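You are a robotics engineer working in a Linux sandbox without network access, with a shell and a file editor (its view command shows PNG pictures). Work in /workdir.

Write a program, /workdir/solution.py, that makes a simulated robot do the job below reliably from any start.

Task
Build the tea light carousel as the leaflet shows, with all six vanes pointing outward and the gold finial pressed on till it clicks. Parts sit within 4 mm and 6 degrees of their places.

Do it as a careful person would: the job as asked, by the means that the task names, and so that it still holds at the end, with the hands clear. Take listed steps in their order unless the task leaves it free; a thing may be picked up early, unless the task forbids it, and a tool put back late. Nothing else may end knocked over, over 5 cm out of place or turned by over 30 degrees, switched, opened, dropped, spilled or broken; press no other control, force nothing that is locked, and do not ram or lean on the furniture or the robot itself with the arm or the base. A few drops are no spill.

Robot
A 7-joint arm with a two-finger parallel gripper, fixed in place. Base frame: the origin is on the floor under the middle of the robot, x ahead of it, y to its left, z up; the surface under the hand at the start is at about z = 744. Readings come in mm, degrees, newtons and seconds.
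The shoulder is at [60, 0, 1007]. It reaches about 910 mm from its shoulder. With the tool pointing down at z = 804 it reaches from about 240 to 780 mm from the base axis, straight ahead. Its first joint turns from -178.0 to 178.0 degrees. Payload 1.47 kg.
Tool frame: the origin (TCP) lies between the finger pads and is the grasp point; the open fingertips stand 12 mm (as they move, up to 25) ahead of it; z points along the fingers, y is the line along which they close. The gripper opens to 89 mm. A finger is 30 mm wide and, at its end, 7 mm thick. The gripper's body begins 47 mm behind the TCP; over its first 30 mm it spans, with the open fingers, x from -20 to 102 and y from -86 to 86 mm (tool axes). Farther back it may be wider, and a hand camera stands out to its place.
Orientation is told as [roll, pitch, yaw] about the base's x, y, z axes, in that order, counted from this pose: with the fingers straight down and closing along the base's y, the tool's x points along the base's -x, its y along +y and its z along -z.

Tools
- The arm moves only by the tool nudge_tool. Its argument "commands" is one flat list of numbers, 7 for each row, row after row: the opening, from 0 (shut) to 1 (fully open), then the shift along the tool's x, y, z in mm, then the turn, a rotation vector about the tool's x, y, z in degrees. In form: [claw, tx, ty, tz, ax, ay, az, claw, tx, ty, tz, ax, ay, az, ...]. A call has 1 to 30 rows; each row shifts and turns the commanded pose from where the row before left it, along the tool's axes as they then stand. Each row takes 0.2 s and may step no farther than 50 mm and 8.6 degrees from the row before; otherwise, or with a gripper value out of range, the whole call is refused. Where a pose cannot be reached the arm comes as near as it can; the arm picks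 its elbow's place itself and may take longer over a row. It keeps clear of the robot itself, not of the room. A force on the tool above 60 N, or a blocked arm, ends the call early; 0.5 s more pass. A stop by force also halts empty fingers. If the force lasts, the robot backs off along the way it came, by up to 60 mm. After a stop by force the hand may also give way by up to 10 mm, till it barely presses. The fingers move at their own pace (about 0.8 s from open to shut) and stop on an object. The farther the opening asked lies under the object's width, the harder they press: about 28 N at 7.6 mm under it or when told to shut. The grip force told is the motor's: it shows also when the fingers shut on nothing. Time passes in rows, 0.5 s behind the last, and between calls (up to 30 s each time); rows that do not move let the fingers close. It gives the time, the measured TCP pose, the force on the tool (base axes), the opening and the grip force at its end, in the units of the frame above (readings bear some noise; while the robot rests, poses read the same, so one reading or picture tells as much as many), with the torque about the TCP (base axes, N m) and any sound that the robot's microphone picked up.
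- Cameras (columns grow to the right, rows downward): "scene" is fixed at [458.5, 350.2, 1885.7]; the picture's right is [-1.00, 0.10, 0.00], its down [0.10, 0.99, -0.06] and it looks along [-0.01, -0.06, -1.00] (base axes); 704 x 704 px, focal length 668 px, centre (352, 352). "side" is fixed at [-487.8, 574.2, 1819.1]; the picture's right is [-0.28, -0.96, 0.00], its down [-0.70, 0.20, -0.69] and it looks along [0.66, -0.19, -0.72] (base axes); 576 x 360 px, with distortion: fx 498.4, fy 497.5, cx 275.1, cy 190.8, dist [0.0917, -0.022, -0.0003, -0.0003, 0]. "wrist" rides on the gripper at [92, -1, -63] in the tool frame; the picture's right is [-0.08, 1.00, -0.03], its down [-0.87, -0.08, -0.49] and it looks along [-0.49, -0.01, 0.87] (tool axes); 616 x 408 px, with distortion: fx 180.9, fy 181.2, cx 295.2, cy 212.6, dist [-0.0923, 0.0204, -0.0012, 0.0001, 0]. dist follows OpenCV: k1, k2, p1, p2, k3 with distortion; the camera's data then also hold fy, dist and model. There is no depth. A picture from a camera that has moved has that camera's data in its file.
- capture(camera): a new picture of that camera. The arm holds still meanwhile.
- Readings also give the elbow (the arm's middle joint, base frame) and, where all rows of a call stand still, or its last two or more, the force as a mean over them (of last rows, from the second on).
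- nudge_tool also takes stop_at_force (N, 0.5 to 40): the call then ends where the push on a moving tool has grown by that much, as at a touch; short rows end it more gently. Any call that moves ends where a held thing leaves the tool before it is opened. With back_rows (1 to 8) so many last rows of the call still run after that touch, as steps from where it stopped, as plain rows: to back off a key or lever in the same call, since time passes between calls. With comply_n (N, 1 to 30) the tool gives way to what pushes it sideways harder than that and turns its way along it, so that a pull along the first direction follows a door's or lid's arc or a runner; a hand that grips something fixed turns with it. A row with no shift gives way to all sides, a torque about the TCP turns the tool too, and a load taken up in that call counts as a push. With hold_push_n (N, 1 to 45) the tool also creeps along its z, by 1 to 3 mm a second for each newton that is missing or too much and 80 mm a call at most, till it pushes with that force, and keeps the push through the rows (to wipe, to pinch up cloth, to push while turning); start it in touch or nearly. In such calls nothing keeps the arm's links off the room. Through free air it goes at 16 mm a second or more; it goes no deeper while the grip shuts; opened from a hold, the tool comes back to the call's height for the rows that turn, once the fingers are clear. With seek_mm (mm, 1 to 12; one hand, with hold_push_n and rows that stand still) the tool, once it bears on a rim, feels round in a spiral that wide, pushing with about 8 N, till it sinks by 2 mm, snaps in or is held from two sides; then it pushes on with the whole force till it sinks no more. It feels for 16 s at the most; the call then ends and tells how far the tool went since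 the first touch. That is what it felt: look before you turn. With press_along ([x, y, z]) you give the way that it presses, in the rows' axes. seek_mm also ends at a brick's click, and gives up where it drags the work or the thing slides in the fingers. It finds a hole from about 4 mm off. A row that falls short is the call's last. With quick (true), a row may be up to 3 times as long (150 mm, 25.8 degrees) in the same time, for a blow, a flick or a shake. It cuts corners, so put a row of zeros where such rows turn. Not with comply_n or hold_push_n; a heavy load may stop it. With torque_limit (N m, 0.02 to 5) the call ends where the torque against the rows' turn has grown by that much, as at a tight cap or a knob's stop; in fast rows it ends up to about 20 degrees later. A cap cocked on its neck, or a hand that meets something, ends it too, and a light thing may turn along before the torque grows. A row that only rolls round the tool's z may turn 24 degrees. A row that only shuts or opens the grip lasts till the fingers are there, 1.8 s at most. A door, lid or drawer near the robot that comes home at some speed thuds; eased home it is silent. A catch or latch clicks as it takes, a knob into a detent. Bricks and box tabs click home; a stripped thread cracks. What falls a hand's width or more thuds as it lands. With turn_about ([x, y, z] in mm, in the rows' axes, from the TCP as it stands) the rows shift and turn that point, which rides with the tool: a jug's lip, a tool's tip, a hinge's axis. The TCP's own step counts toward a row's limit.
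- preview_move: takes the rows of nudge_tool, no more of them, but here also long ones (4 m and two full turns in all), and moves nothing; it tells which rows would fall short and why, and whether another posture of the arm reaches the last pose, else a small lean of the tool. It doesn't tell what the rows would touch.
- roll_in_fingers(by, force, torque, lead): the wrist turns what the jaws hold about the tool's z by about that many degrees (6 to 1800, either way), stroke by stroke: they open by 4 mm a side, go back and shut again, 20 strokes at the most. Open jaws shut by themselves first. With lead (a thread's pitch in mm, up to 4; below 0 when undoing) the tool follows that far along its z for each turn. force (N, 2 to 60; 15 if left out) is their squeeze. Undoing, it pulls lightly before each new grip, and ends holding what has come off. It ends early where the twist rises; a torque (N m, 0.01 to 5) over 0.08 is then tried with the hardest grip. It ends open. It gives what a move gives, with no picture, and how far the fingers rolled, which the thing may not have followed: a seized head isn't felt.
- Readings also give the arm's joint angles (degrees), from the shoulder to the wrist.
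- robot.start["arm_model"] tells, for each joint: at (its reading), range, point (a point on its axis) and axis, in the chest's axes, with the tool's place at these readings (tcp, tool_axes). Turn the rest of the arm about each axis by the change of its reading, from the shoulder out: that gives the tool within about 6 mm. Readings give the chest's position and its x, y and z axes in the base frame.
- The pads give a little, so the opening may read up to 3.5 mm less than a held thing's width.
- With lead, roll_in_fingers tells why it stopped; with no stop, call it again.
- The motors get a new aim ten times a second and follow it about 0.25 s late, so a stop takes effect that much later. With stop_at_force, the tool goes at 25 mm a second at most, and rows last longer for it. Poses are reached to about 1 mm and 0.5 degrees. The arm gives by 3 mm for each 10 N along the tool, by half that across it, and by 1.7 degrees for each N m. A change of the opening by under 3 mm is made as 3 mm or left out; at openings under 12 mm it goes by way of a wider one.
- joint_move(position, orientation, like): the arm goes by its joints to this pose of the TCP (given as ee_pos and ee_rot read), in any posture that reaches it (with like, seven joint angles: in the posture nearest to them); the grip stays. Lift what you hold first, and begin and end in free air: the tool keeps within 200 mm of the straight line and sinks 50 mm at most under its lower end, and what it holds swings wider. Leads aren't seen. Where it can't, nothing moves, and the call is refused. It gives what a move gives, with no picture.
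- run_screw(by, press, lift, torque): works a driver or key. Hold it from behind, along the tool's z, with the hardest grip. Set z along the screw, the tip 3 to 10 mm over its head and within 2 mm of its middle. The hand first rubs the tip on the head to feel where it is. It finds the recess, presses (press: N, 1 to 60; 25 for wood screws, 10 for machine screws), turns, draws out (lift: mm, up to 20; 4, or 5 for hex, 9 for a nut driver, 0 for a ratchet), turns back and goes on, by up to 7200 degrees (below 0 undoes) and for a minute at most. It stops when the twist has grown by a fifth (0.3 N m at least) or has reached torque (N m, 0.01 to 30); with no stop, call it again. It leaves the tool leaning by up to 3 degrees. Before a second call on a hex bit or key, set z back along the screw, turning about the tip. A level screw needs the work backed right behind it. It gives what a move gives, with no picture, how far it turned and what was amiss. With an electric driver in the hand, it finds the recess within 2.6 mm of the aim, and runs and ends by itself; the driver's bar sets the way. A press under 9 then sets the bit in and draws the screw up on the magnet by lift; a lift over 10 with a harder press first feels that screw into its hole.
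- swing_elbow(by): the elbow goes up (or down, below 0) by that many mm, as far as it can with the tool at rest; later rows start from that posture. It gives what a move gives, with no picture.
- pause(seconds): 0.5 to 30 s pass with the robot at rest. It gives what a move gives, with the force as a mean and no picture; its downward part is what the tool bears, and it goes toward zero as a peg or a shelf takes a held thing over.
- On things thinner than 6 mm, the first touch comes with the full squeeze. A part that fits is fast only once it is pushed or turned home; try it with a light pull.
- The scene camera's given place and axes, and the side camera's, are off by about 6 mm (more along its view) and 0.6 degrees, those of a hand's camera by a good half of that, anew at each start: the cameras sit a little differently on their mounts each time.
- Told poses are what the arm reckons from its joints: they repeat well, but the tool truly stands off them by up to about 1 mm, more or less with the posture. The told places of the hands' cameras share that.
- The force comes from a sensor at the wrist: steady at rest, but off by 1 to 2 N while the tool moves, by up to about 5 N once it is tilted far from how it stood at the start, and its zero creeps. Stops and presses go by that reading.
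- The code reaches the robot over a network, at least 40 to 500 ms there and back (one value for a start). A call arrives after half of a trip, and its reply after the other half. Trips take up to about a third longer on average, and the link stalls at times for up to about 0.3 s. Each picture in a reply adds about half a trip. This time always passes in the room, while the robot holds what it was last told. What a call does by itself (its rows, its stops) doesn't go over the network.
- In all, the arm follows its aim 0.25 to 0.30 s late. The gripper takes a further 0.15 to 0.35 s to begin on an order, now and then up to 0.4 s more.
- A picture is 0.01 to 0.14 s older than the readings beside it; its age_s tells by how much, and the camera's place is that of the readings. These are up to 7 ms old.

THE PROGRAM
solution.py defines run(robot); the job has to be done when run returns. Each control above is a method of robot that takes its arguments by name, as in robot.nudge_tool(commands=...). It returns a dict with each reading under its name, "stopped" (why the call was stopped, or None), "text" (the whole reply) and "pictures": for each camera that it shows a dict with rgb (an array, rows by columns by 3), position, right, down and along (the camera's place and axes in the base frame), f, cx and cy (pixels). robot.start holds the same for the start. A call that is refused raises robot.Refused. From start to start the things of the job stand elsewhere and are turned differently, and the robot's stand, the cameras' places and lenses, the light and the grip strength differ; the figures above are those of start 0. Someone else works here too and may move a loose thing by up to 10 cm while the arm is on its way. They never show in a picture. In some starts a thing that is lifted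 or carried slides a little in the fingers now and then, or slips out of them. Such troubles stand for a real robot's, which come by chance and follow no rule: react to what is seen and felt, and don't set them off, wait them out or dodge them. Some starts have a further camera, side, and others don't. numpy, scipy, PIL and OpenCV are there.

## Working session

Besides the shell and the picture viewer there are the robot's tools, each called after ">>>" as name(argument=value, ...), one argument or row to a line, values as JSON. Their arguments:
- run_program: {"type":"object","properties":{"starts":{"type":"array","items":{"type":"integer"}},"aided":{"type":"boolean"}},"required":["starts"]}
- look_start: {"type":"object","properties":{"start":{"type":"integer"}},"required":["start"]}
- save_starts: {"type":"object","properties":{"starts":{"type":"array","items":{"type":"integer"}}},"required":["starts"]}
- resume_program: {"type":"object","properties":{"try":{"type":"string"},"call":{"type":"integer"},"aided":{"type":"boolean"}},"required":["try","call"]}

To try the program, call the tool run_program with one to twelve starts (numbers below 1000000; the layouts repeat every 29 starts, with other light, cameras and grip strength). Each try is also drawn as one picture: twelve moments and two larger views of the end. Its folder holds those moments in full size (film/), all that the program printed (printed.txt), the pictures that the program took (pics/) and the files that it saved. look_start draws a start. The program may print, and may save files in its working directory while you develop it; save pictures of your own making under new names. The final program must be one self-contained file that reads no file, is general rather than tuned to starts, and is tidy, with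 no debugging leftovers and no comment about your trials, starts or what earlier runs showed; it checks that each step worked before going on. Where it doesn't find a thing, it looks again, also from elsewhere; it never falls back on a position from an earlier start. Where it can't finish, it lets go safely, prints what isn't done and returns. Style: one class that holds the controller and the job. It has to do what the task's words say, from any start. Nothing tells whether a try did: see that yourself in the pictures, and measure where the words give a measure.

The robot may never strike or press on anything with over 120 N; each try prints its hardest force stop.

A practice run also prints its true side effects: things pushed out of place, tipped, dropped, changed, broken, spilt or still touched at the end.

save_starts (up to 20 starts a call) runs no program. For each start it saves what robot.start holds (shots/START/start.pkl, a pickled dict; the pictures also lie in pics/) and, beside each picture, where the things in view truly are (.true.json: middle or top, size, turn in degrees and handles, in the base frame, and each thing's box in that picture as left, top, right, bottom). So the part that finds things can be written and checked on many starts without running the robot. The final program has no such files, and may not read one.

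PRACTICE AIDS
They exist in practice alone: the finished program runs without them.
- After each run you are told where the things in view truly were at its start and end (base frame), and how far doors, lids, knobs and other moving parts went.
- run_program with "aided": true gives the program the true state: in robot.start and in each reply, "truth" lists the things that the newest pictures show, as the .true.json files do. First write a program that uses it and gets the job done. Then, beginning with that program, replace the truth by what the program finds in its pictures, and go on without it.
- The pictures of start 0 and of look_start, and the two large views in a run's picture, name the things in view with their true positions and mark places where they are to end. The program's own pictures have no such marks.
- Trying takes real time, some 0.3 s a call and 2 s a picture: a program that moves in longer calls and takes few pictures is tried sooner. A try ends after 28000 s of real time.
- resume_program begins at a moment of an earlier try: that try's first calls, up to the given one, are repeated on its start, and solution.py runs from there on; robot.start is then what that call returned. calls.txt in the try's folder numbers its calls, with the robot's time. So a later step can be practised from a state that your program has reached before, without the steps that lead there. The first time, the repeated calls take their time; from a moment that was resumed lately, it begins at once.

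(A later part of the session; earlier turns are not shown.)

>>> run_program(
  starts=[33,35,38,40,41,42],
)

```text
start 33: the program ran to its end; ended at 692 s after 388 calls; force stops 0; side effects: carousel light1 broken; picture: runs/026_start33/film.png
truly, at the start (base frame, mm): carousel base middle [595.0, 297.0, 755.0], turned -50.0 degrees; tea light middle [708.0, 19.0, 738.0], turned 155.0 degrees; tea light middle [301.0, 267.0, 738.0], turned 11.0 degrees; tea light middle [781.0, -103.0, 738.0], turned 23.0 degrees; tea light middle [371.0, 223.0, 738.0], turned 124.0 degrees; carousel spindle middle [642.0, 141.0, 837.0], turned -31.0 degrees; turntable middle [270.0, 366.0, 744.0], turned -26.0 degrees; fir tree middle [778.0, 188.0, 759.0], turned 85.0 degrees; fir tree middle [494.0, -21.0, 759.0], turned -60.0 degrees; fir tree middle [584.0, -18.0, 759.0], turned -98.0 degrees; fir tree middle [416.0, 75.0, 759.0], turned -173.0 degrees; vane hub middle [434.0, 263.0, 738.0], turned 150.0 degrees; wooden vane middle [407.0, 637.0, 737.0], turned 73.0 degrees; wooden vane middle [122.0, 578.0, 738.0], turned -69.0 degrees; wooden vane middle [271.0, 752.0, 737.0], turned 71.0 degrees; wooden vane middle [236.0, 504.0, 737.0], turned 35.0 degrees
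truly, at the end (base frame, mm): carousel base middle [595.0, 297.0, 755.0], turned -50.0 degrees; tea light middle [602.0, 381.0, 758.0], turned 160.0 degrees; tea light middle [606.0, -36.0, 749.0], turned 143.0 degrees; tea light middle [588.0, 213.0, 758.0], turned 77.0 degrees; tea light middle [678.0, 290.0, 758.0], turned 144.0 degrees; carousel spindle middle [642.0, 141.0, 837.0], turned -31.0 degrees; turntable middle [270.0, 366.0, 744.0], turned -26.0 degrees; fir tree middle [778.0, 188.0, 759.0], turned 85.0 degrees; fir tree middle [494.0, -21.0, 759.0], turned -60.0 degrees; fir tree middle [548.0, 33.0, 739.0], turned -154.0 degrees; fir tree middle [416.0, 75.0, 759.0], turned -173.0 degrees; vane hub middle [434.0, 263.0, 738.0], turned 150.0 degrees; wooden vane middle [407.0, 637.0, 737.0], turned 73.0 degrees; wooden vane middle [122.0, 578.0, 738.0], turned -69.0 degrees; wooden vane middle [271.0, 752.0, 737.0], turned 71.0 degrees; wooden vane middle [236.0, 504.0, 737.0], turned 35.0 degrees

start 35: the program ran to its end; ended at 592 s after 313 calls; force stops 0; side effects: none; picture: runs/026_start35/film.png
truly, at the start (base frame, mm): carousel base middle [495.0, 78.0, 764.0], turned -79.0 degrees; tea light middle [444.0, -261.0, 748.0], turned -9.0 degrees; tea light middle [381.0, -187.0, 748.0], turned -73.0 degrees; tea light middle [352.0, -97.0, 748.0], turned 45.0 degrees; tea light middle [632.0, -342.0, 748.0], turned -64.0 degrees; carousel spindle middle [572.0, -147.0, 842.0], turned -48.0 degrees; turntable middle [324.0, 248.0, 753.0], turned 151.0 degrees; fir tree middle [676.0, -185.0, 767.0], turned -83.0 degrees; fir tree middle [680.0, -12.0, 767.0], turned 68.0 degrees; fir tree middle [628.0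, 92.0, 767.0], turned 133.0 degrees; fir tree middle [462.0, -391.0, 767.0], turned -117.0 degrees; vane hub middle [305.0, -312.0, 748.0], turned 54.0 degrees; wooden vane middle [680.0, 390.0, 747.0], turned -66.0 degrees; wooden vane middle [496.0, 609.0, 747.0], turned 135.0 degrees; wooden vane middle [557.0, 390.0, 765.0], turned 0.0 degrees; wooden vane middle [575.0, 297.0, 747.0], turned 109.0 degrees
truly, at the end (base frame, mm): carousel base middle [495.0, 78.0, 764.0], turned -79.0 degrees; tea light middle [539.0, 145.0, 766.0], turned 35.0 degrees; tea light middle [561.0, 34.0, 766.0], turned 14.0 degrees; tea light middle [451.0, 12.0, 766.0], turned -75.0 degrees; tea light middle [429.0, 123.0, 766.0], turned 38.0 degrees; carousel spindle middle [495.0, 79.0, 855.0], turned 79.0 degrees; turntable middle [495.0, 78.0, 809.0], turned 146.0 degrees; fir tree middle [676.0, -185.0, 767.0], turned -83.0 degrees; fir tree middle [680.0, -12.0, 767.0], turned 68.0 degrees; fir tree middle [628.0, 92.0, 767.0], turned 133.0 degrees; fir tree middle [462.0, -391.0, 767.0], turned -117.0 degrees; vane hub middle [495.0, 78.0, 930.0], turned -19.0 degrees; wooden vane middle [680.0, 390.0, 747.0], turned -66.0 degrees; wooden vane middle [496.0, 609.0, 747.0], turned 135.0 degrees; wooden vane middle [557.0, 390.0, 765.0], turned 0.0 degrees; wooden vane middle [575.0, 297.0, 747.0], turned 109.0 degrees

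start 38: the program ran to its end; ended at 602 s after 327 calls; force stops 0; side effects: none; picture: runs/026_start38/film.png
truly, at the start (base frame, mm): carousel base middle [532.0, -116.0, 754.0], turned 75.0 degrees; tea light middle [350.0, -168.0, 739.0], turned 33.0 degrees; tea light middle [327.0, -385.0, 739.0], turned -79.0 degrees; tea light middle [586.0, -527.0, 739.0], turned -110.0 degrees; tea light middle [600.0, -256.0, 739.0], turned -118.0 degrees; carousel spindle middle [470.0, -274.0, 833.0], turned -49.0 degrees; turntable middle [354.0, -70.0, 744.0], turned -17.0 degrees; fir tree middle [543.0, -371.0, 758.0], turned -162.0 degrees; fir tree middle [332.0, -297.0, 758.0], turned -116.0 degrees; fir tree middle [564.0, -418.0, 758.0], turned 113.0 degrees; fir tree middle [757.0, -440.0, 758.0], turned -64.0 degrees; vane hub middle [299.0, 158.0, 739.0], turned 101.0 degrees; wooden vane middle [520.0, 382.0, 738.0], turned -115.0 degrees; wooden vane middle [365.0, 391.0, 738.0], turned 112.0 degrees; wooden vane middle [363.0, 213.0, 738.0], turned 165.0 degrees; wooden vane middle [602.0, 163.0, 738.0], turned 42.0 degrees
truly, at the end (base frame, mm): carousel base middle [532.0, -116.0, 754.0], turned 75.0 degrees; tea light middle [601.0, -76.0, 757.0], turned 88.0 degrees; tea light middle [572.0, -185.0, 757.0], turned -99.0 degrees; tea light middle [463.0, -156.0, 757.0], turned -172.0 degrees; tea light middle [492.0, -46.0, 757.0], turned -55.0 degrees; carousel spindle middle [532.0, -116.0, 846.0], turned 7.0 degrees; turntable middle [532.0, -116.0, 800.0], turned 119.0 degrees; fir tree middle [543.0, -371.0, 758.0], turned -162.0 degrees; fir tree middle [332.0, -297.0, 758.0], turned -116.0 degrees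; fir tree middle [564.0, -418.0, 758.0], turned 113.0 degrees; fir tree middle [757.0, -440.0, 758.0], turned -64.0 degrees; vane hub middle [532.0, -116.0, 922.0], turned -94.0 degrees; wooden vane middle [520.0, 382.0, 738.0], turned -115.0 degrees; wooden vane middle [365.0, 391.0, 738.0], turned 112.0 degrees; wooden vane middle [363.0, 213.0, 738.0], turned 165.0 degrees; wooden vane middle [602.0, 163.0, 738.0], turned 42.0 degrees

start 40: the program ran to its end; ended at 590 s after 344 calls; force stops 0; side effects: none; picture: runs/026_start40/film.png
truly, at the start (base frame, mm): carousel base middle [469.0, -152.0, 758.0], turned 5.0 degrees; tea light middle [314.0, -263.0, 742.0], turned 178.0 degrees; tea light middle [415.0, -377.0, 742.0], turned -108.0 degrees; tea light middle [522.0, -462.0, 742.0], turned 15.0 degrees; tea light middle [392.0, -302.0, 742.0], turned -74.0 degrees; carousel spindle middle [563.0, -336.0, 839.0], turned 158.0 degrees; turntable middle [350.0, 40.0, 747.0], turned 56.0 degrees; fir tree middle [619.0, -496.0, 762.0], turned 14.0 degrees; fir tree middle [309.0, -413.0, 762.0], turned -131.0 degrees; fir tree middle [349.0, -366.0, 762.0], turned 81.0 degrees; fir tree middle [640.0, -444.0, 762.0], turned -109.0 degrees; vane hub middle [324.0, 218.0, 742.0], turned 149.0 degrees; wooden vane middle [644.0, 263.0, 741.0], turned -22.0 degrees; wooden vane middle [346.0, 362.0, 742.0], turned 67.0 degrees; wooden vane middle [730.0, 172.0, 741.0], turned -27.0 degrees; wooden vane middle [540.0, 143.0, 760.0], turned -15.0 degrees
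truly, at the end (base frame, mm): carousel base middle [469.0, -152.0, 758.0], turned 5.0 degrees; tea light middle [533.0, -206.0, 761.0], turned -140.0 degrees; tea light middle [523.0, -89.0, 761.0], turned -51.0 degrees; tea light middle [406.0, -99.0, 761.0], turned 2.0 degrees; tea light middle [417.0, -215.0, 761.0], turned -171.0 degrees; carousel spindle middle [469.0, -152.0, 853.0], turned -175.0 degrees; turntable middle [469.0, -153.0, 806.0], turned -158.0 degrees; fir tree middle [619.0, -496.0, 762.0], turned 14.0 degrees; fir tree middle [309.0, -413.0, 762.0], turned -131.0 degrees; fir tree middle [349.0, -366.0, 762.0], turned 81.0 degrees; fir tree middle [640.0, -444.0, 762.0], turned -109.0 degrees; vane hub middle [470.0, -153.0, 931.0], turned 97.0 degrees; wooden vane middle [644.0, 263.0, 741.0], turned -22.0 degrees; wooden vane middle [346.0, 362.0, 742.0], turned 67.0 degrees; wooden vane middle [730.0, 172.0, 741.0], turned -27.0 degrees; wooden vane middle [540.0, 143.0, 760.0], turned -15.0 degrees

start 41: the program ran to its end; ended at 1030 s after 621 calls; force stops 0; side effects: none; picture: runs/026_start41/film.png
truly, at the start (base frame, mm): carousel base middle [497.0, -88.0, 764.0], turned 69.0 degrees; tea light middle [509.0, -431.0, 748.0], turned -102.0 degrees; tea light middle [460.0, -411.0, 748.0], turned -38.0 degrees; tea light middle [281.0, -229.0, 748.0], turned 42.0 degrees; tea light middle [416.0, 157.0, 748.0], turned 145.0 degrees; carousel spindle middle [489.0, -324.0, 846.0], turned -138.0 degrees; turntable middle [337.0, 102.0, 754.0], turned -179.0 degrees; fir tree middle [281.0, -443.0, 768.0], turned -65.0 degrees; fir tree middle [305.0, -396.0, 768.0], turned 37.0 degrees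; fir tree middle [330.0, -286.0, 768.0], turned -166.0 degrees; fir tree middle [491.0, -254.0, 768.0], turned 174.0 degrees; vane hub middle [379.0, -593.0, 748.0], turned 153.0 degrees; wooden vane middle [587.0, 347.0, 747.0], turned 164.0 degrees; wooden vane middle [691.0, 77.0, 747.0], turned -44.0 degrees; wooden vane middle [353.0, 271.0, 747.0], turned 24.0 degrees; wooden vane middle [406.0, 360.0, 747.0], turned 151.0 degrees
truly, at the end (base frame, mm): carousel base middle [497.0, -88.0, 764.0], turned 69.0 degrees; tea light middle [421.0, -123.0, 767.0], turned -77.0 degrees; tea light middle [532.0, -164.0, 767.0], turned -20.0 degrees; tea light middle [462.0, -13.0, 767.0], turned -19.0 degrees; tea light middle [572.0, -54.0, 767.0], turned 142.0 degrees; carousel spindle middle [497.0, -88.0, 860.0], turned -176.0 degrees; turntable middle [589.0, -115.0, 777.0], turned -125.0 degrees; fir tree middle [281.0, -443.0, 768.0], turned -65.0 degrees; fir tree middle [305.0, -396.0, 768.0], turned 37.0 degrees; fir tree middle [330.0, -286.0, 768.0], turned -166.0 degrees; fir tree middle [491.0, -254.0, 768.0], turned 174.0 degrees; vane hub middle [379.0, -593.0, 748.0], turned 153.0 degrees; wooden vane middle [587.0, 347.0, 747.0], turned 164.0 degrees; wooden vane middle [691.0, 77.0, 747.0], turned -44.0 degrees; wooden vane middle [353.0, 271.0, 747.0], turned 24.0 degrees; wooden vane middle [406.0, 360.0, 747.0], turned 151.0 degrees

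start 42: the program ran to its end; ended at 571 s after 332 calls; force stops 0; side effects: none; picture: runs/026_start42/film.png
truly, at the start (base frame, mm): carousel base middle [531.0, 353.0, 771.0], turned 45.0 degrees; tea light middle [764.0, -89.0, 755.0], turned 42.0 degrees; tea light middle [253.0, 456.0, 755.0], turned 98.0 degrees; tea light middle [706.0, 36.0, 755.0], turned 146.0 degrees; tea light middle [439.0, 182.0, 755.0], turned 135.0 degrees; carousel spindle middle [704.0, 236.0, 853.0], turned -100.0 degrees; turntable middle [279.0, 296.0, 760.0], turned 25.0 degrees; fir tree middle [476.0, 141.0, 775.0], turned -19.0 degrees; fir tree middle [656.0, 120.0, 775.0], turned -34.0 degrees; fir tree middle [650.0, 171.0, 775.0], turned 54.0 degrees; fir tree middle [832.0, 286.0, 775.0], turned 23.0 degrees; vane hub middle [571.0, 73.0, 755.0], turned 140.0 degrees; wooden vane middle [175.0, 716.0, 754.0], turned 36.0 degrees; wooden vane middle [465.0, 528.0, 754.0], turned -81.0 degrees; wooden vane middle [337.0, 633.0, 754.0], turned 163.0 degrees; wooden vane middle [176.0, 394.0, 754.0], turned -50.0 degrees
truly, at the end (base frame, mm): carousel base middle [531.0, 353.0, 771.0], turned 45.0 degrees; tea light middle [446.0, 353.0, 774.0], turned 72.0 degrees; tea light middle [531.0, 436.0, 774.0], turned -141.0 degrees; tea light middle [614.0, 353.0, 774.0], turned -9.0 degrees; tea light middle [530.0, 269.0, 774.0], turned 63.0 degrees; carousel spindle middle [530.0, 353.0, 867.0], turned -107.0 degrees; turntable middle [531.0, 353.0, 819.0], turned 178.0 degrees; fir tree middle [476.0, 141.0, 775.0], turned -19.0 degrees; fir tree middle [656.0, 120.0, 775.0], turned -34.0 degrees; fir tree middle [650.0, 171.0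, 775.0], turned 54.0 degrees; fir tree middle [832.0, 286.0, 775.0], turned 23.0 degrees; vane hub middle [530.0, 352.0, 946.0], turned 58.0 degrees; wooden vane middle [175.0, 716.0, 754.0], turned 36.0 degrees; wooden vane middle [465.0, 528.0, 754.0], turned -81.0 degrees; wooden vane middle [337.0, 633.0, 754.0], turned 163.0 degrees; wooden vane middle [176.0, 394.0, 754.0], turned -50.0 degrees
```

```bash
cd /workdir; dev/q 026 | cut -c1-220 | head -150
```

```text
## 026_start33
tea 38 PD; tea 44 FLIPPED False
tea tea light (4 to go): test.
tea 80 OTHERWAY tea light 0.0
tea 80 recognise tea light {} True 0.58 [505. 86. 749.] [ 0.94 18.39 -0. ] 0.0
tea 82 recognise tea light {} True 0.51 [505. 86. 749.] [ 0.02 -0.1 -0.01] 0.0
tea tea light (3 to go): a tea light is not where it was seen.
tea 93 recognise tea light {} True 0.63 [509. 71. 749.] [17.46 0.44 0. ] 0.0
tea 95 OTHERWAY tea light -0.0
tea 95 recognise tea light {} True 0.66 [505. 85. 749.] [-4.05 14.49 -0.01] -0.0
tea 102 PD; tea 104 DROP 135; tea  ! 153 left the tool [] [0.2, 0.0, 0.4]
tea 166 recognise tea light {} True 0.45 [603. -40. 749.] [ 5.77 0.85 -0. ] -0.0
tea tea light (2 to go): a tea light is not where it was seen.
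tea 208 recognise tea light {} True 0.5 [602. -41. 749.] [ 5.22 0.04 -0. ] -0.0
tea tea light (1 to go): the fingers missed the tea light.
tea 222 recognise tea light {} True 0.47 [602. -41. 749.] [ 0.15 -0.5 -0.13] -0.0
tea tea light (1 to go): the fingers missed the tea light.
tea 236 recognise tea light {} True 0.47 [604. -41. 749.] [ 1.55 -0.22 -0. ] -0.0
tea 239 recognise tea light {} True 0.43 [604. -41. 749.] [ 0.07 0.03 -0. ] -0.0
tea tea light (1 to go): the fingers missed the tea light.
tea 254 recognise tea light {} True 0.46 [605. -42. 749.] [ 1.21 -0.03 -0. ] -0.0
tea 257 recognise tea light {} True 0.43 [605. -42. 749.] [ 0.07 0. -0. ] -0.0
tea tea light (1 to go): the fingers missed the tea light.
tea 271 recognise tea light {} True 0.44 [602. -41. 748.] [-3.33 1.22 -0. ] -0.0
tea 274 recognise tea light {} True 0.39 [601. -41. 748.] [-0.02 -0.19 -0.02] -0.0
tea tea light (1 to go): the fingers missed the tea light.
tea 289 recognise tea light {} True 0.41 [600. -41. 748.] [-1.31 0.45 0. ] -0.0
tea 292 recognise tea light {} True 0.43 [600. -41. 748.] [ 0.64 -0.37 -0.01] -0.0
tea tea light (1 to go): the fingers missed the tea light.
tea 306 recognise tea light {} True 0.47 [601. -42. 748.] [ 1.01 -0.72 -0.01] -0.0
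tea 309 recognise tea light {} True 0.46 [601. -42. 748.] [ 0.15 -0.04 -0.01] -0.0
tea tea light (1 to go): the fingers missed the tea light.
tea 324 recognise tea light {} False 0.25 [601. -42. 748.] [0. 0. 0.] -0.0
tea tea light (1 to go): a tea light is not where it was seen.
tea 351 recognise tea light {} False 0.04 [638. -94. 730.] [0. 0. 0.] 1.0
tea tea light (1 to go): a tea light is not where it was seen.
tea 376 recognise tea light {} False 0.12 [625. -78. 730.] [0. 0. 0.] 1.0
tea tea light (1 to go): a tea light is not where it was seen.
tea Not done: tea light (1 to go) and the steps after it.
tea END tea light (1 to go) cpu 112 real 620
## 026_start35
tea 36 PD; tea 42 FLIPPED False
tea tea light (4 to go): test.
tea 109 OTHERWAY tea light -1.0
tea 119 PD; tea 123 DROP 131; spin 197 DROP 218; hub 276 PD; hub 282 FLIPPED False
hub hub (1 to go): test.
fini Traceback (most recent call last):
fini  File "solution.py", line 2049, in run
fini  try: j.run()
fini  ~~~~~^^
fini  File "solution.py", line 1899, in run
fini  action()
fini  ~~~~~~^^
fini  File "solution.py", line 2022, in build_in
fini  if name == UPTO: raise SystemExit
fini  ^^^^^^^^^^^^^^^^
fini SystemExit
fini END finial (1 to go) cpu 70 real 582
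## 026_start38
tea 40 PD; tea 46 FLIPPED True
tea tea light (4 to go): test.
tea 111 OTHERWAY tea light 0.0
tea 111 recognise tea light {} True 0.84 [ 434. -438. 749.] [10.69 12.04 -0. ] 0.0
tea 121 PD; spin 193 DROP 211; spin 221 feel False off [ 0.04 -0.43 5.01] F [0.6, -0.1, 0.6]
turn 239 DROP 57; hub 288 PD; hub 295 FLIPPED True
hub hub (1 to go): test.
fini Traceback (most recent call last):
fini  File "solution.py", line 2049, in run
fini  try: j.run()
fini  ~~~~~^^
fini  File "solution.py", line 1899, in run
fini  action()
fini  ~~~~~~^^
fini  File "solution.py", line 2022, in build_in
fini  if name == UPTO: raise SystemExit
fini  ^^^^^^^^^^^^^^^^
fini SystemExit
fini END finial (1 to go) cpu 74 real 602
## 026_start40
tea 33 PD; tea 39 FLIPPED False
tea tea light (4 to go): test.
tea 114 PD; tea 126 OTHERWAY tea light -1.0
tea 138 PD; tea 149 recognise tea light {} True 0.81 [ 384. -482. 735.] [-16.92 -12.48 0.02] 1.0
spin 223 DROP 186; spin 223 feel False off [ 0.27 -0.43 -17.69] F [0.3, -0.5, -0.5]
turn 251 DROP 66; hub 304 PD; hub 310 FLIPPED False
hub hub (1 to go): test.
fini Traceback (most recent call last):
fini  File "solution.py", line 2049, in run
fini  try: j.run()
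fini  ~~~~~^^
fini  File "solution.py", line 1899, in run
fini  action()
fini  ~~~~~~^^
fini  File "solution.py", line 2022, in build_in
fini  if name == UPTO: raise SystemExit
fini  ^^^^^^^^^^^^^^^^
fini SystemExit
fini END finial (1 to go) cpu 82 real 615
## 026_start41
tea 36 PD; tea 42 FLIPPED True
tea tea light (4 to go): test.
tea 81 OTHERWAY tea light 0.0
tea 81 recognise tea light {} True 0.84 [ 301. -523. 759.] [15.21 10.32 -0. ] 0.0
tea 89 PD; spin 200 DROP 256; spin 213 recognise spindle {} True 0.8 [488. -46. 772.] [-6.51 -5.53 19.27] -0.04
spin 213 DRAG [487.91 -45.85 771.63]
spin 225 recognise spindle {} True 0.76 [489. -32. 772.] [-5.73 -5.29 19.27] -0.04
spin 225 DRAG [489.48 -32. 771.63]
spin 238 recognise spindle {} True 0.76 [506. -12. 772.] [-6.15 -5.93 19.28] -0.04
turn 281 DROP 293; turn 315 survey {'turntable': 1}
turn turntable (1 to go): a turntable was not found.
turn 348 survey {'turntable': 1}
turn turntable (1 to go): a turntable was not found.
turn 382 survey {'turntable': 1}
turn turntable (1 to go): a turntable was not found.
turn 416 survey {'turntable': 1}
turn turntable (1 to go): a turntable was not found.
turn 449 survey {'turntable': 1}
turn turntable (1 to go): a turntable was not found.
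turn 482 survey {'turntable': 1}
turn turntable (1 to go): a turntable was not found.
turn 515 survey {'turntable': 1}
turn turntable (1 to go): a turntable was not found.
turn 548 survey {'turntable': 1}
turn turntable (1 to go): a turntable was not found.
turn 581 survey {'turntable': 1}
turn turntable (1 to go): a turntable was not found.
turn 613 survey {'turntable': 1}
turn Not done: turntable (1 to go) and the steps after it.
turn END turntable (1 to go) cpu 118 real 964
## 026_start42
tea 39 PD; tea 45 FLIPPED False
tea tea light (4 to go): test.
tea tea light (4 to go): a vane is not where it was seen.
tea 63 OTHERWAY tea light -1.0
tea 73 PD; tea 88 recognise tea light {} True 0.6 [639. -29. 766.] [-0.02 -0.37 -0.02] -0.0
tea 95 PD; tea 96 DROP 89; spin 237 DROP 248; spin  ! 241 left the tool [] [0.1, 0.1, -0.1]
spin 241 feel False off [ -0.5 -0.6 -38.5] F [0.1, 0.1, -0.1]
spin 250 ADOPT build_in True
hub 296 PD; hub 302 FLIPPED False
hub hub (1 to go): test.
fini Traceback (most recent call last):
fini  File "solution.py", line 2049, in run
fini  try: j.run()
fini  ~~~~~^^
fini  File "solution.py", line 1899, in run
fini  action()
fini  ~~~~~~^^
fini  File "solution.py", line 2022, in build_in
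fini  if name == UPTO: raise SystemExit
fini  ^^^^^^^^^^^^^^^^
```

```bash
cd /workdir; ls; ls dev; wc -l dev/*.py; cat dev/mk.py; cat dev/dbg.py
```

```text
dev
pics
runs
shots
solution.py
start0
v
base.py
col.py
dbg.py
dims.py
dims2.py
dims3.py
dims4.py
ed.py
ends
expl.py
fit0.py
geom.py
grips
head.py
job1.py
job2.py
job3.py
kin.py
mk.py
mont.py
p
q
rs
shapes.py
slips
t1.py
t10.py
t11.py
t2.py
t3.py
t4.py
t5.py
t6.py
t7.py
t8.py
t9.py
tl.py
view.py
view0.py
w
x
    36 dev/base.py
    32 dev/col.py
   145 dev/dbg.py
    67 dev/dims.py
    14 dev/dims2.py
    17 dev/dims3.py
    21 dev/dims4.py
    11 dev/ed.py
    22 dev/expl.py
    36 dev/fit0.py
   134 dev/geom.py
   126 dev/head.py
   234 dev/job1.py
   368 dev/job2.py
   441 dev/job3.py
    87 dev/kin.py
     6 dev/mk.py
     7 dev/mont.py
   228 dev/shapes.py
    21 dev/t1.py
     7 dev/t10.py
    19 dev/t11.py
    20 dev/t2.py
    13 dev/t3.py
     9 dev/t4.py
    32 dev/t5.py
     8 dev/t6.py
    16 dev/t7.py
     8 dev/t8.py
    24 dev/t9.py
    81 dev/tl.py
   276 dev/view.py
    38 dev/view0.py
  2604 total
import sys
def rd(f): return open(f'/workdir/dev/{f}.py').read().rstrip('\n')+'\n'
def prod(): return '\n\n'.join(rd(f) for f in ['head','geom','shapes','kin','view','job1'])+rd('job2')+rd('job3')
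if __name__=='__main__':
    extra='' if sys.argv[1:]==['final'] else '\n\n'+rd('dbg')+'\n'+'\n'.join(sys.argv[1:])+'\n'
    open('/workdir/solution.py','w').write(prod()+extra)
import pickle, time, os, traceback
np.set_printoptions(suppress=True, precision=2, linewidth=200)
UPTO = None; TRIES = 6; SKIP = (); DROPS = {}; NEAR = (40, 160); CHANCE = {}; LATE = 0.2; FLIP = {}; FUSE = {}
def P(p): return None if p is None else (p.p, p.R)
def U(p): return None if p is None else Pose(*p)
class Counting:
    def __init__(s, r): s.r, s.n, s.start, s.Refused = r, 0, r.start, r.Refused; s.fuse = None; s.width = 0
    def __getattr__(s, name):
        def f(**k):
            cut = False
            if name == 'nudge_tool' and s.fuse is not None:
                rows = np.reshape(k['commands'], (-1, 7)); mv = np.cumsum(np.abs(rows[:, 1:]).max(1) > 0.01)
                if mv[-1] > s.fuse:
                    i = int(np.argmax(mv > s.fuse)); rows = np.vstack([rows[:i + 2], rows[[0] * 6] * [1, 0, 0, 0, 0, 0, 0]]); rows[i:i + 4, 0] = min(1, (s.width + 9) / 88.8)
                    rows = rows[:30]; k = dict(commands=rows.ravel().tolist()); s.fuse = None; cut = True
                else: s.fuse -= mv[-1]
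            try:
                d = getattr(s.r, name)(**k); s.width = d.get('gripper_width', s.width)
                if cut: d['stopped'] = 'SIMDROP z %.0f' % (d['ee_pos'][2] - 744)
            except s.Refused as e: print('  REFUSED', s.n, name, str(e)[:200]); raise
            s.n += 1
            if name == 'joint_move' and np.abs(np.array(k['position']) - d['ee_pos']).max() > 3: print('  JM', s.n, np.array(k['position']), np.array(k['orientation']), np.array(k['like']), d['text'][:400].replace('\n', ' | '))
            if name == 'capture': s.pic = d['pictures'][k['camera']]
            else:
                snd = [l for l in d['text'].split('\n') if 'sound' in l or 'heard' in l or 'click' in l]
                if d['stopped'] or snd: print('  !', s.n, (d['stopped'] or '').replace('the force on the tool changed by as much as was asked', 'touch').split('; the commanded')[0], snd, d['ft_force'])
            return d
        return f
class Dbg(Carousel):
    log = []
    def report(s, *a): print(s.robot.n, '%.0fs' % s.reply['time'], *[round(float(x), 3 if abs(x - 0.96) < 0.05 else 2) if isinstance(x, float) else x for x in a])
    def state(s):
        T = s.things
        return dict(scale=s.scale, level=s.level, table=s.table, mounts={k: P(v) for k, v in s.mounts.items()}, camera=P(s.camera), aim=P(s.aim), opening=s.opening,
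            things=[(t.name, P(t.pose), t.seen_close, T.index(t.bearer) if t.bearer else None, t.slot) for t in T], in_hand=P(s.in_hand), held=T.index(s.held) if s.held else None,
            grasp=s.grasp and (P(s.grasp[0]), *s.grasp[1:]), tool=P(s.tool), width=s.width, joints=s.joints)
    def restore(s, d):
        s.scale, s.level, s.table, s.opening = d['scale'], d['level'], d['table'], d['opening']
        s.mounts = {k: U(v) for k, v in d['mounts'].items()}; s.camera, s.aim, s.in_hand = U(d['camera']), U(d['aim']), U(d['in_hand'])
        s.kinds = make_kinds(s.scale); s.things = [Thing(s.kinds[n], U(p)) for n, p, *_ in d['things']]
        for t, (_, _, c, b, sl) in zip(s.things, d['things']):
            t.seen_close, t.slot = c, sl
            if b is not None: t.bearer = s.things[b]; t.bearer.riders.append(t)
        s.held = None if d['held'] is None else s.things[d['held']]
        s.grasp = d['grasp'] and Grasp(U(d['grasp'][0]), *d['grasp'][1:])
        s.tool, s.width, s.joints = U(d['tool']), d['width'], d['joints']
    pending = None
    def flush(s):
        if s.pending:
            s.pending['after'] = s.state()
            with open('log.pkl', 'ab') as f: pickle.dump(s.pending, f)
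        s.pending = None
    def look(s, camera='wrist'):
        s.flush(); v = super().look(camera)
        s.pending = dict(n=s.robot.n, cam=camera, pic={k: x for k, x in s.robot.pic.items() if k != 'rgb'}, before=s.state(), by=traceback.extract_stack()[-2].name)
        return v
    def follow(s, path, **o):
        s.flush()
        if s.drop and s.held:
            d = [np.hypot(*((p @ s.in_hand)(s.held.kind.shape.middle) - s.the('base').pose.p)[:2]) for p in path]
            if min(d) < s.drop:
                k = int(np.argmax(np.array(d) < s.drop)); s.drop = 0; super().follow(path[:k + 1]); was = s.opening
                s.opening = s.width + 8; super().follow([s.aim]); s.opening = was; super().follow([s.aim]); s.report('SIMDROP', d[k], s.aim.p[2] - s.level)
                return False
        return super().follow(path, **o)
    drop = 0; placed = Counter()
    def place(s):
        s.placed[s.held.name] += 1
        if s.placed[s.held.name] in DROPS.get(s.held.name, ()): s.drop = np.random.default_rng(int(s.level * 100) + s.robot.n).uniform(*NEAR)
        return super().place()
    rng = None
    def pick(s, t, *a):
        s.rng = s.rng or np.random.default_rng(int(s.level * 1e4)); s.arm_drop = t is not s.flip and s.rng.random() < CHANCE.get(t.name, CHANCE.get('', 0)) / (1 + 4 * s.failures)
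        return super().pick(t, *a)
    arm_drop = False
    def let_go(s, *a): s.robot.fuse = None; return super().let_go(*a)
    def insert(s, *a): s.robot.fuse = None; return super().insert(*a)
    def recover(s): s.robot.fuse = None; s.arm_drop = False; return super().recover()
    def turn_bearer(s, *a): s.report('TURN', *a); return super().turn_bearer(*a)
    def lookouts(s, *a):
        if s.drop: s.drop = 1e3
        return super().lookouts(*a)
    def feel(s, *l, **o):
        r = super().feel(*l, **o); s.report('  feel', r, 'off', s.tool.p - l[-1][0].p, 'F', s.reply['ft_force']); return r
    def set_fingers(s, o):
        super().set_fingers(o); s.report('  fingers', float(o), s.width, s.reply['grip_force'], 'F', s.reply['ft_force'])
    def travel(s, goal):
        super().travel(goal); q = s.arm.solve(goal.p, goal.R)[0][0]
        if np.abs(s.joints - q)[3:].max() > 25: s.report('  travel', s.joints.round(), 'planned', q.round())
    def free_slots(s, name): return [] if name in SKIP else super().free_slots(name)
    def recognise(s, t, v, **k):
        p = t.pose; r = super().recognise(t, v, **k)
        if not k or not r: s.report('  recognise', t.name, k, r, float(s.score), t.pose.p.round(), t.pose.p - p.p, float(t.pose.R[2, 2]))
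        return r
    def look_at_hold(s):
        p, h = s.in_hand, s.hold; s.gain = ()
        if s.arm_drop: s.arm_drop = False; s.robot.fuse = int(s.rng.uniform(30, 55) if s.rng.random() < LATE else s.rng.uniform(*FUSE.get(s.held.name, (3, 30))))
        try: return super().look_at_hold()
        finally:
            r = bool(h) and s.hold is not h
            if r or apart(p, s.in_hand)[0] > 0.5 or apart(p, s.in_hand)[1] > 1 or s.gain and s.gain[1] < 0.45: s.report('  inhand', r, s.in_hand.p - p.p, turn_of(s.in_hand.R @ p.R.T), *s.gain)
    def measure_bearer(s, b, *a, **k):
        p = b.pose
        try: return super().measure_bearer(b, *a, **k)
        finally: s.report('  bearer', b.pose.p - p.p, turn_of(b.pose.R @ p.R.T), 'tilt', b.pose.R[:2, 2] * 57.3, s.gain)
    def plan_picking(s, t, *a, **k):
        t0 = time.process_time(); c, g = (np.inf, None) if t is s.flip and a[0] else super().plan_picking(t, *a, **k)
        R = g and (t.pose @ g.pose).R
        s.report('  plan', *a, float(c), *(('az %.0f' % azimuth_of(R[:, 0]), 'z', R[:, 2], 'gc %.1f' % g.cost) if g else ()), 'cpu %.1f' % (time.process_time() - t0)); return c, g
    def calibrate(s):
        super().calibrate(); s.report('calibrated', s.scale, s.level, s.the('base').pose.p, azimuth_of(s.the('base').pose.R[:, 0]), *[np.r_[m.p, turn_of(m.R)] for m in s.mounts.values()])
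    def sight_base(s, *a):
        r = super().sight_base(*a); s.report('  sight', r.support, r.pose.p, turn_of(r.pose.R)); return r
    def build_in(s, name):
        s.report('=====', name)
        if name == UPTO: raise SystemExit
        return super().build_in(name)
    def push_clear(s, t): s.report('DRAG', t.pose.p); return super().push_clear(t)
    def put_down(s):
        s.report('PUTDOWN'); t = s.held; side = t is s.flip and int(s.level * 1000) % 3 == 0
        if side: s.ways_to_put_down = lambda k: Carousel.ways_to_put_down(k)[-1:]
        try: super().put_down()
        except Trouble as e: print('   pd:', e); raise
        if t is s.flip:
            s.flip = None; s.report('FLIPPED', side); s.__dict__.pop('ways_to_put_down', None); s.things.remove(t); raise Trouble('test')
    flip = None
    def approach(s, t, *a):
        if FLIP.pop(t.name, 0): s.flip = t
        return super().approach(t, *a)
    def which_way_up(s, k, p, v):
        r = super().which_way_up(k, p, v)
        if s.flip: r = r @ resting(2 * k.shape.middle[2], 180)
        elif apart(r, p)[1] > 90: s.report('OTHERWAY', k.name, float(r.R[2, 2]))
        return r
    def count_as_built(s, t):
        r = super().count_as_built(t); by = traceback.extract_stack()[-2].name
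        if r != (by == 'check_seat'): s.report('ADOPT', by, r)
        return r
    def survey(s, *a):
        super().survey(*a); s.report('survey', {k.name: k.count - len(s.all(k.name)) for k in s.kinds.values() if k.count != len(s.all(k.name))})
def run(robot):
    pickle.dump(dict(robot.start), open('start.pkl', 'wb')); j = Dbg(Counting(robot)); t0 = time.time()
    try: j.run()
    except (Exception, SystemExit): traceback.print_exc(limit=-3, file=__import__('sys').stdout)
    j.flush(); print('END', j.next_step() and j.next_step()[0], 'cpu', round(time.process_time()), 'real', round(time.time() - t0)); print(' \n' * 1500)
```

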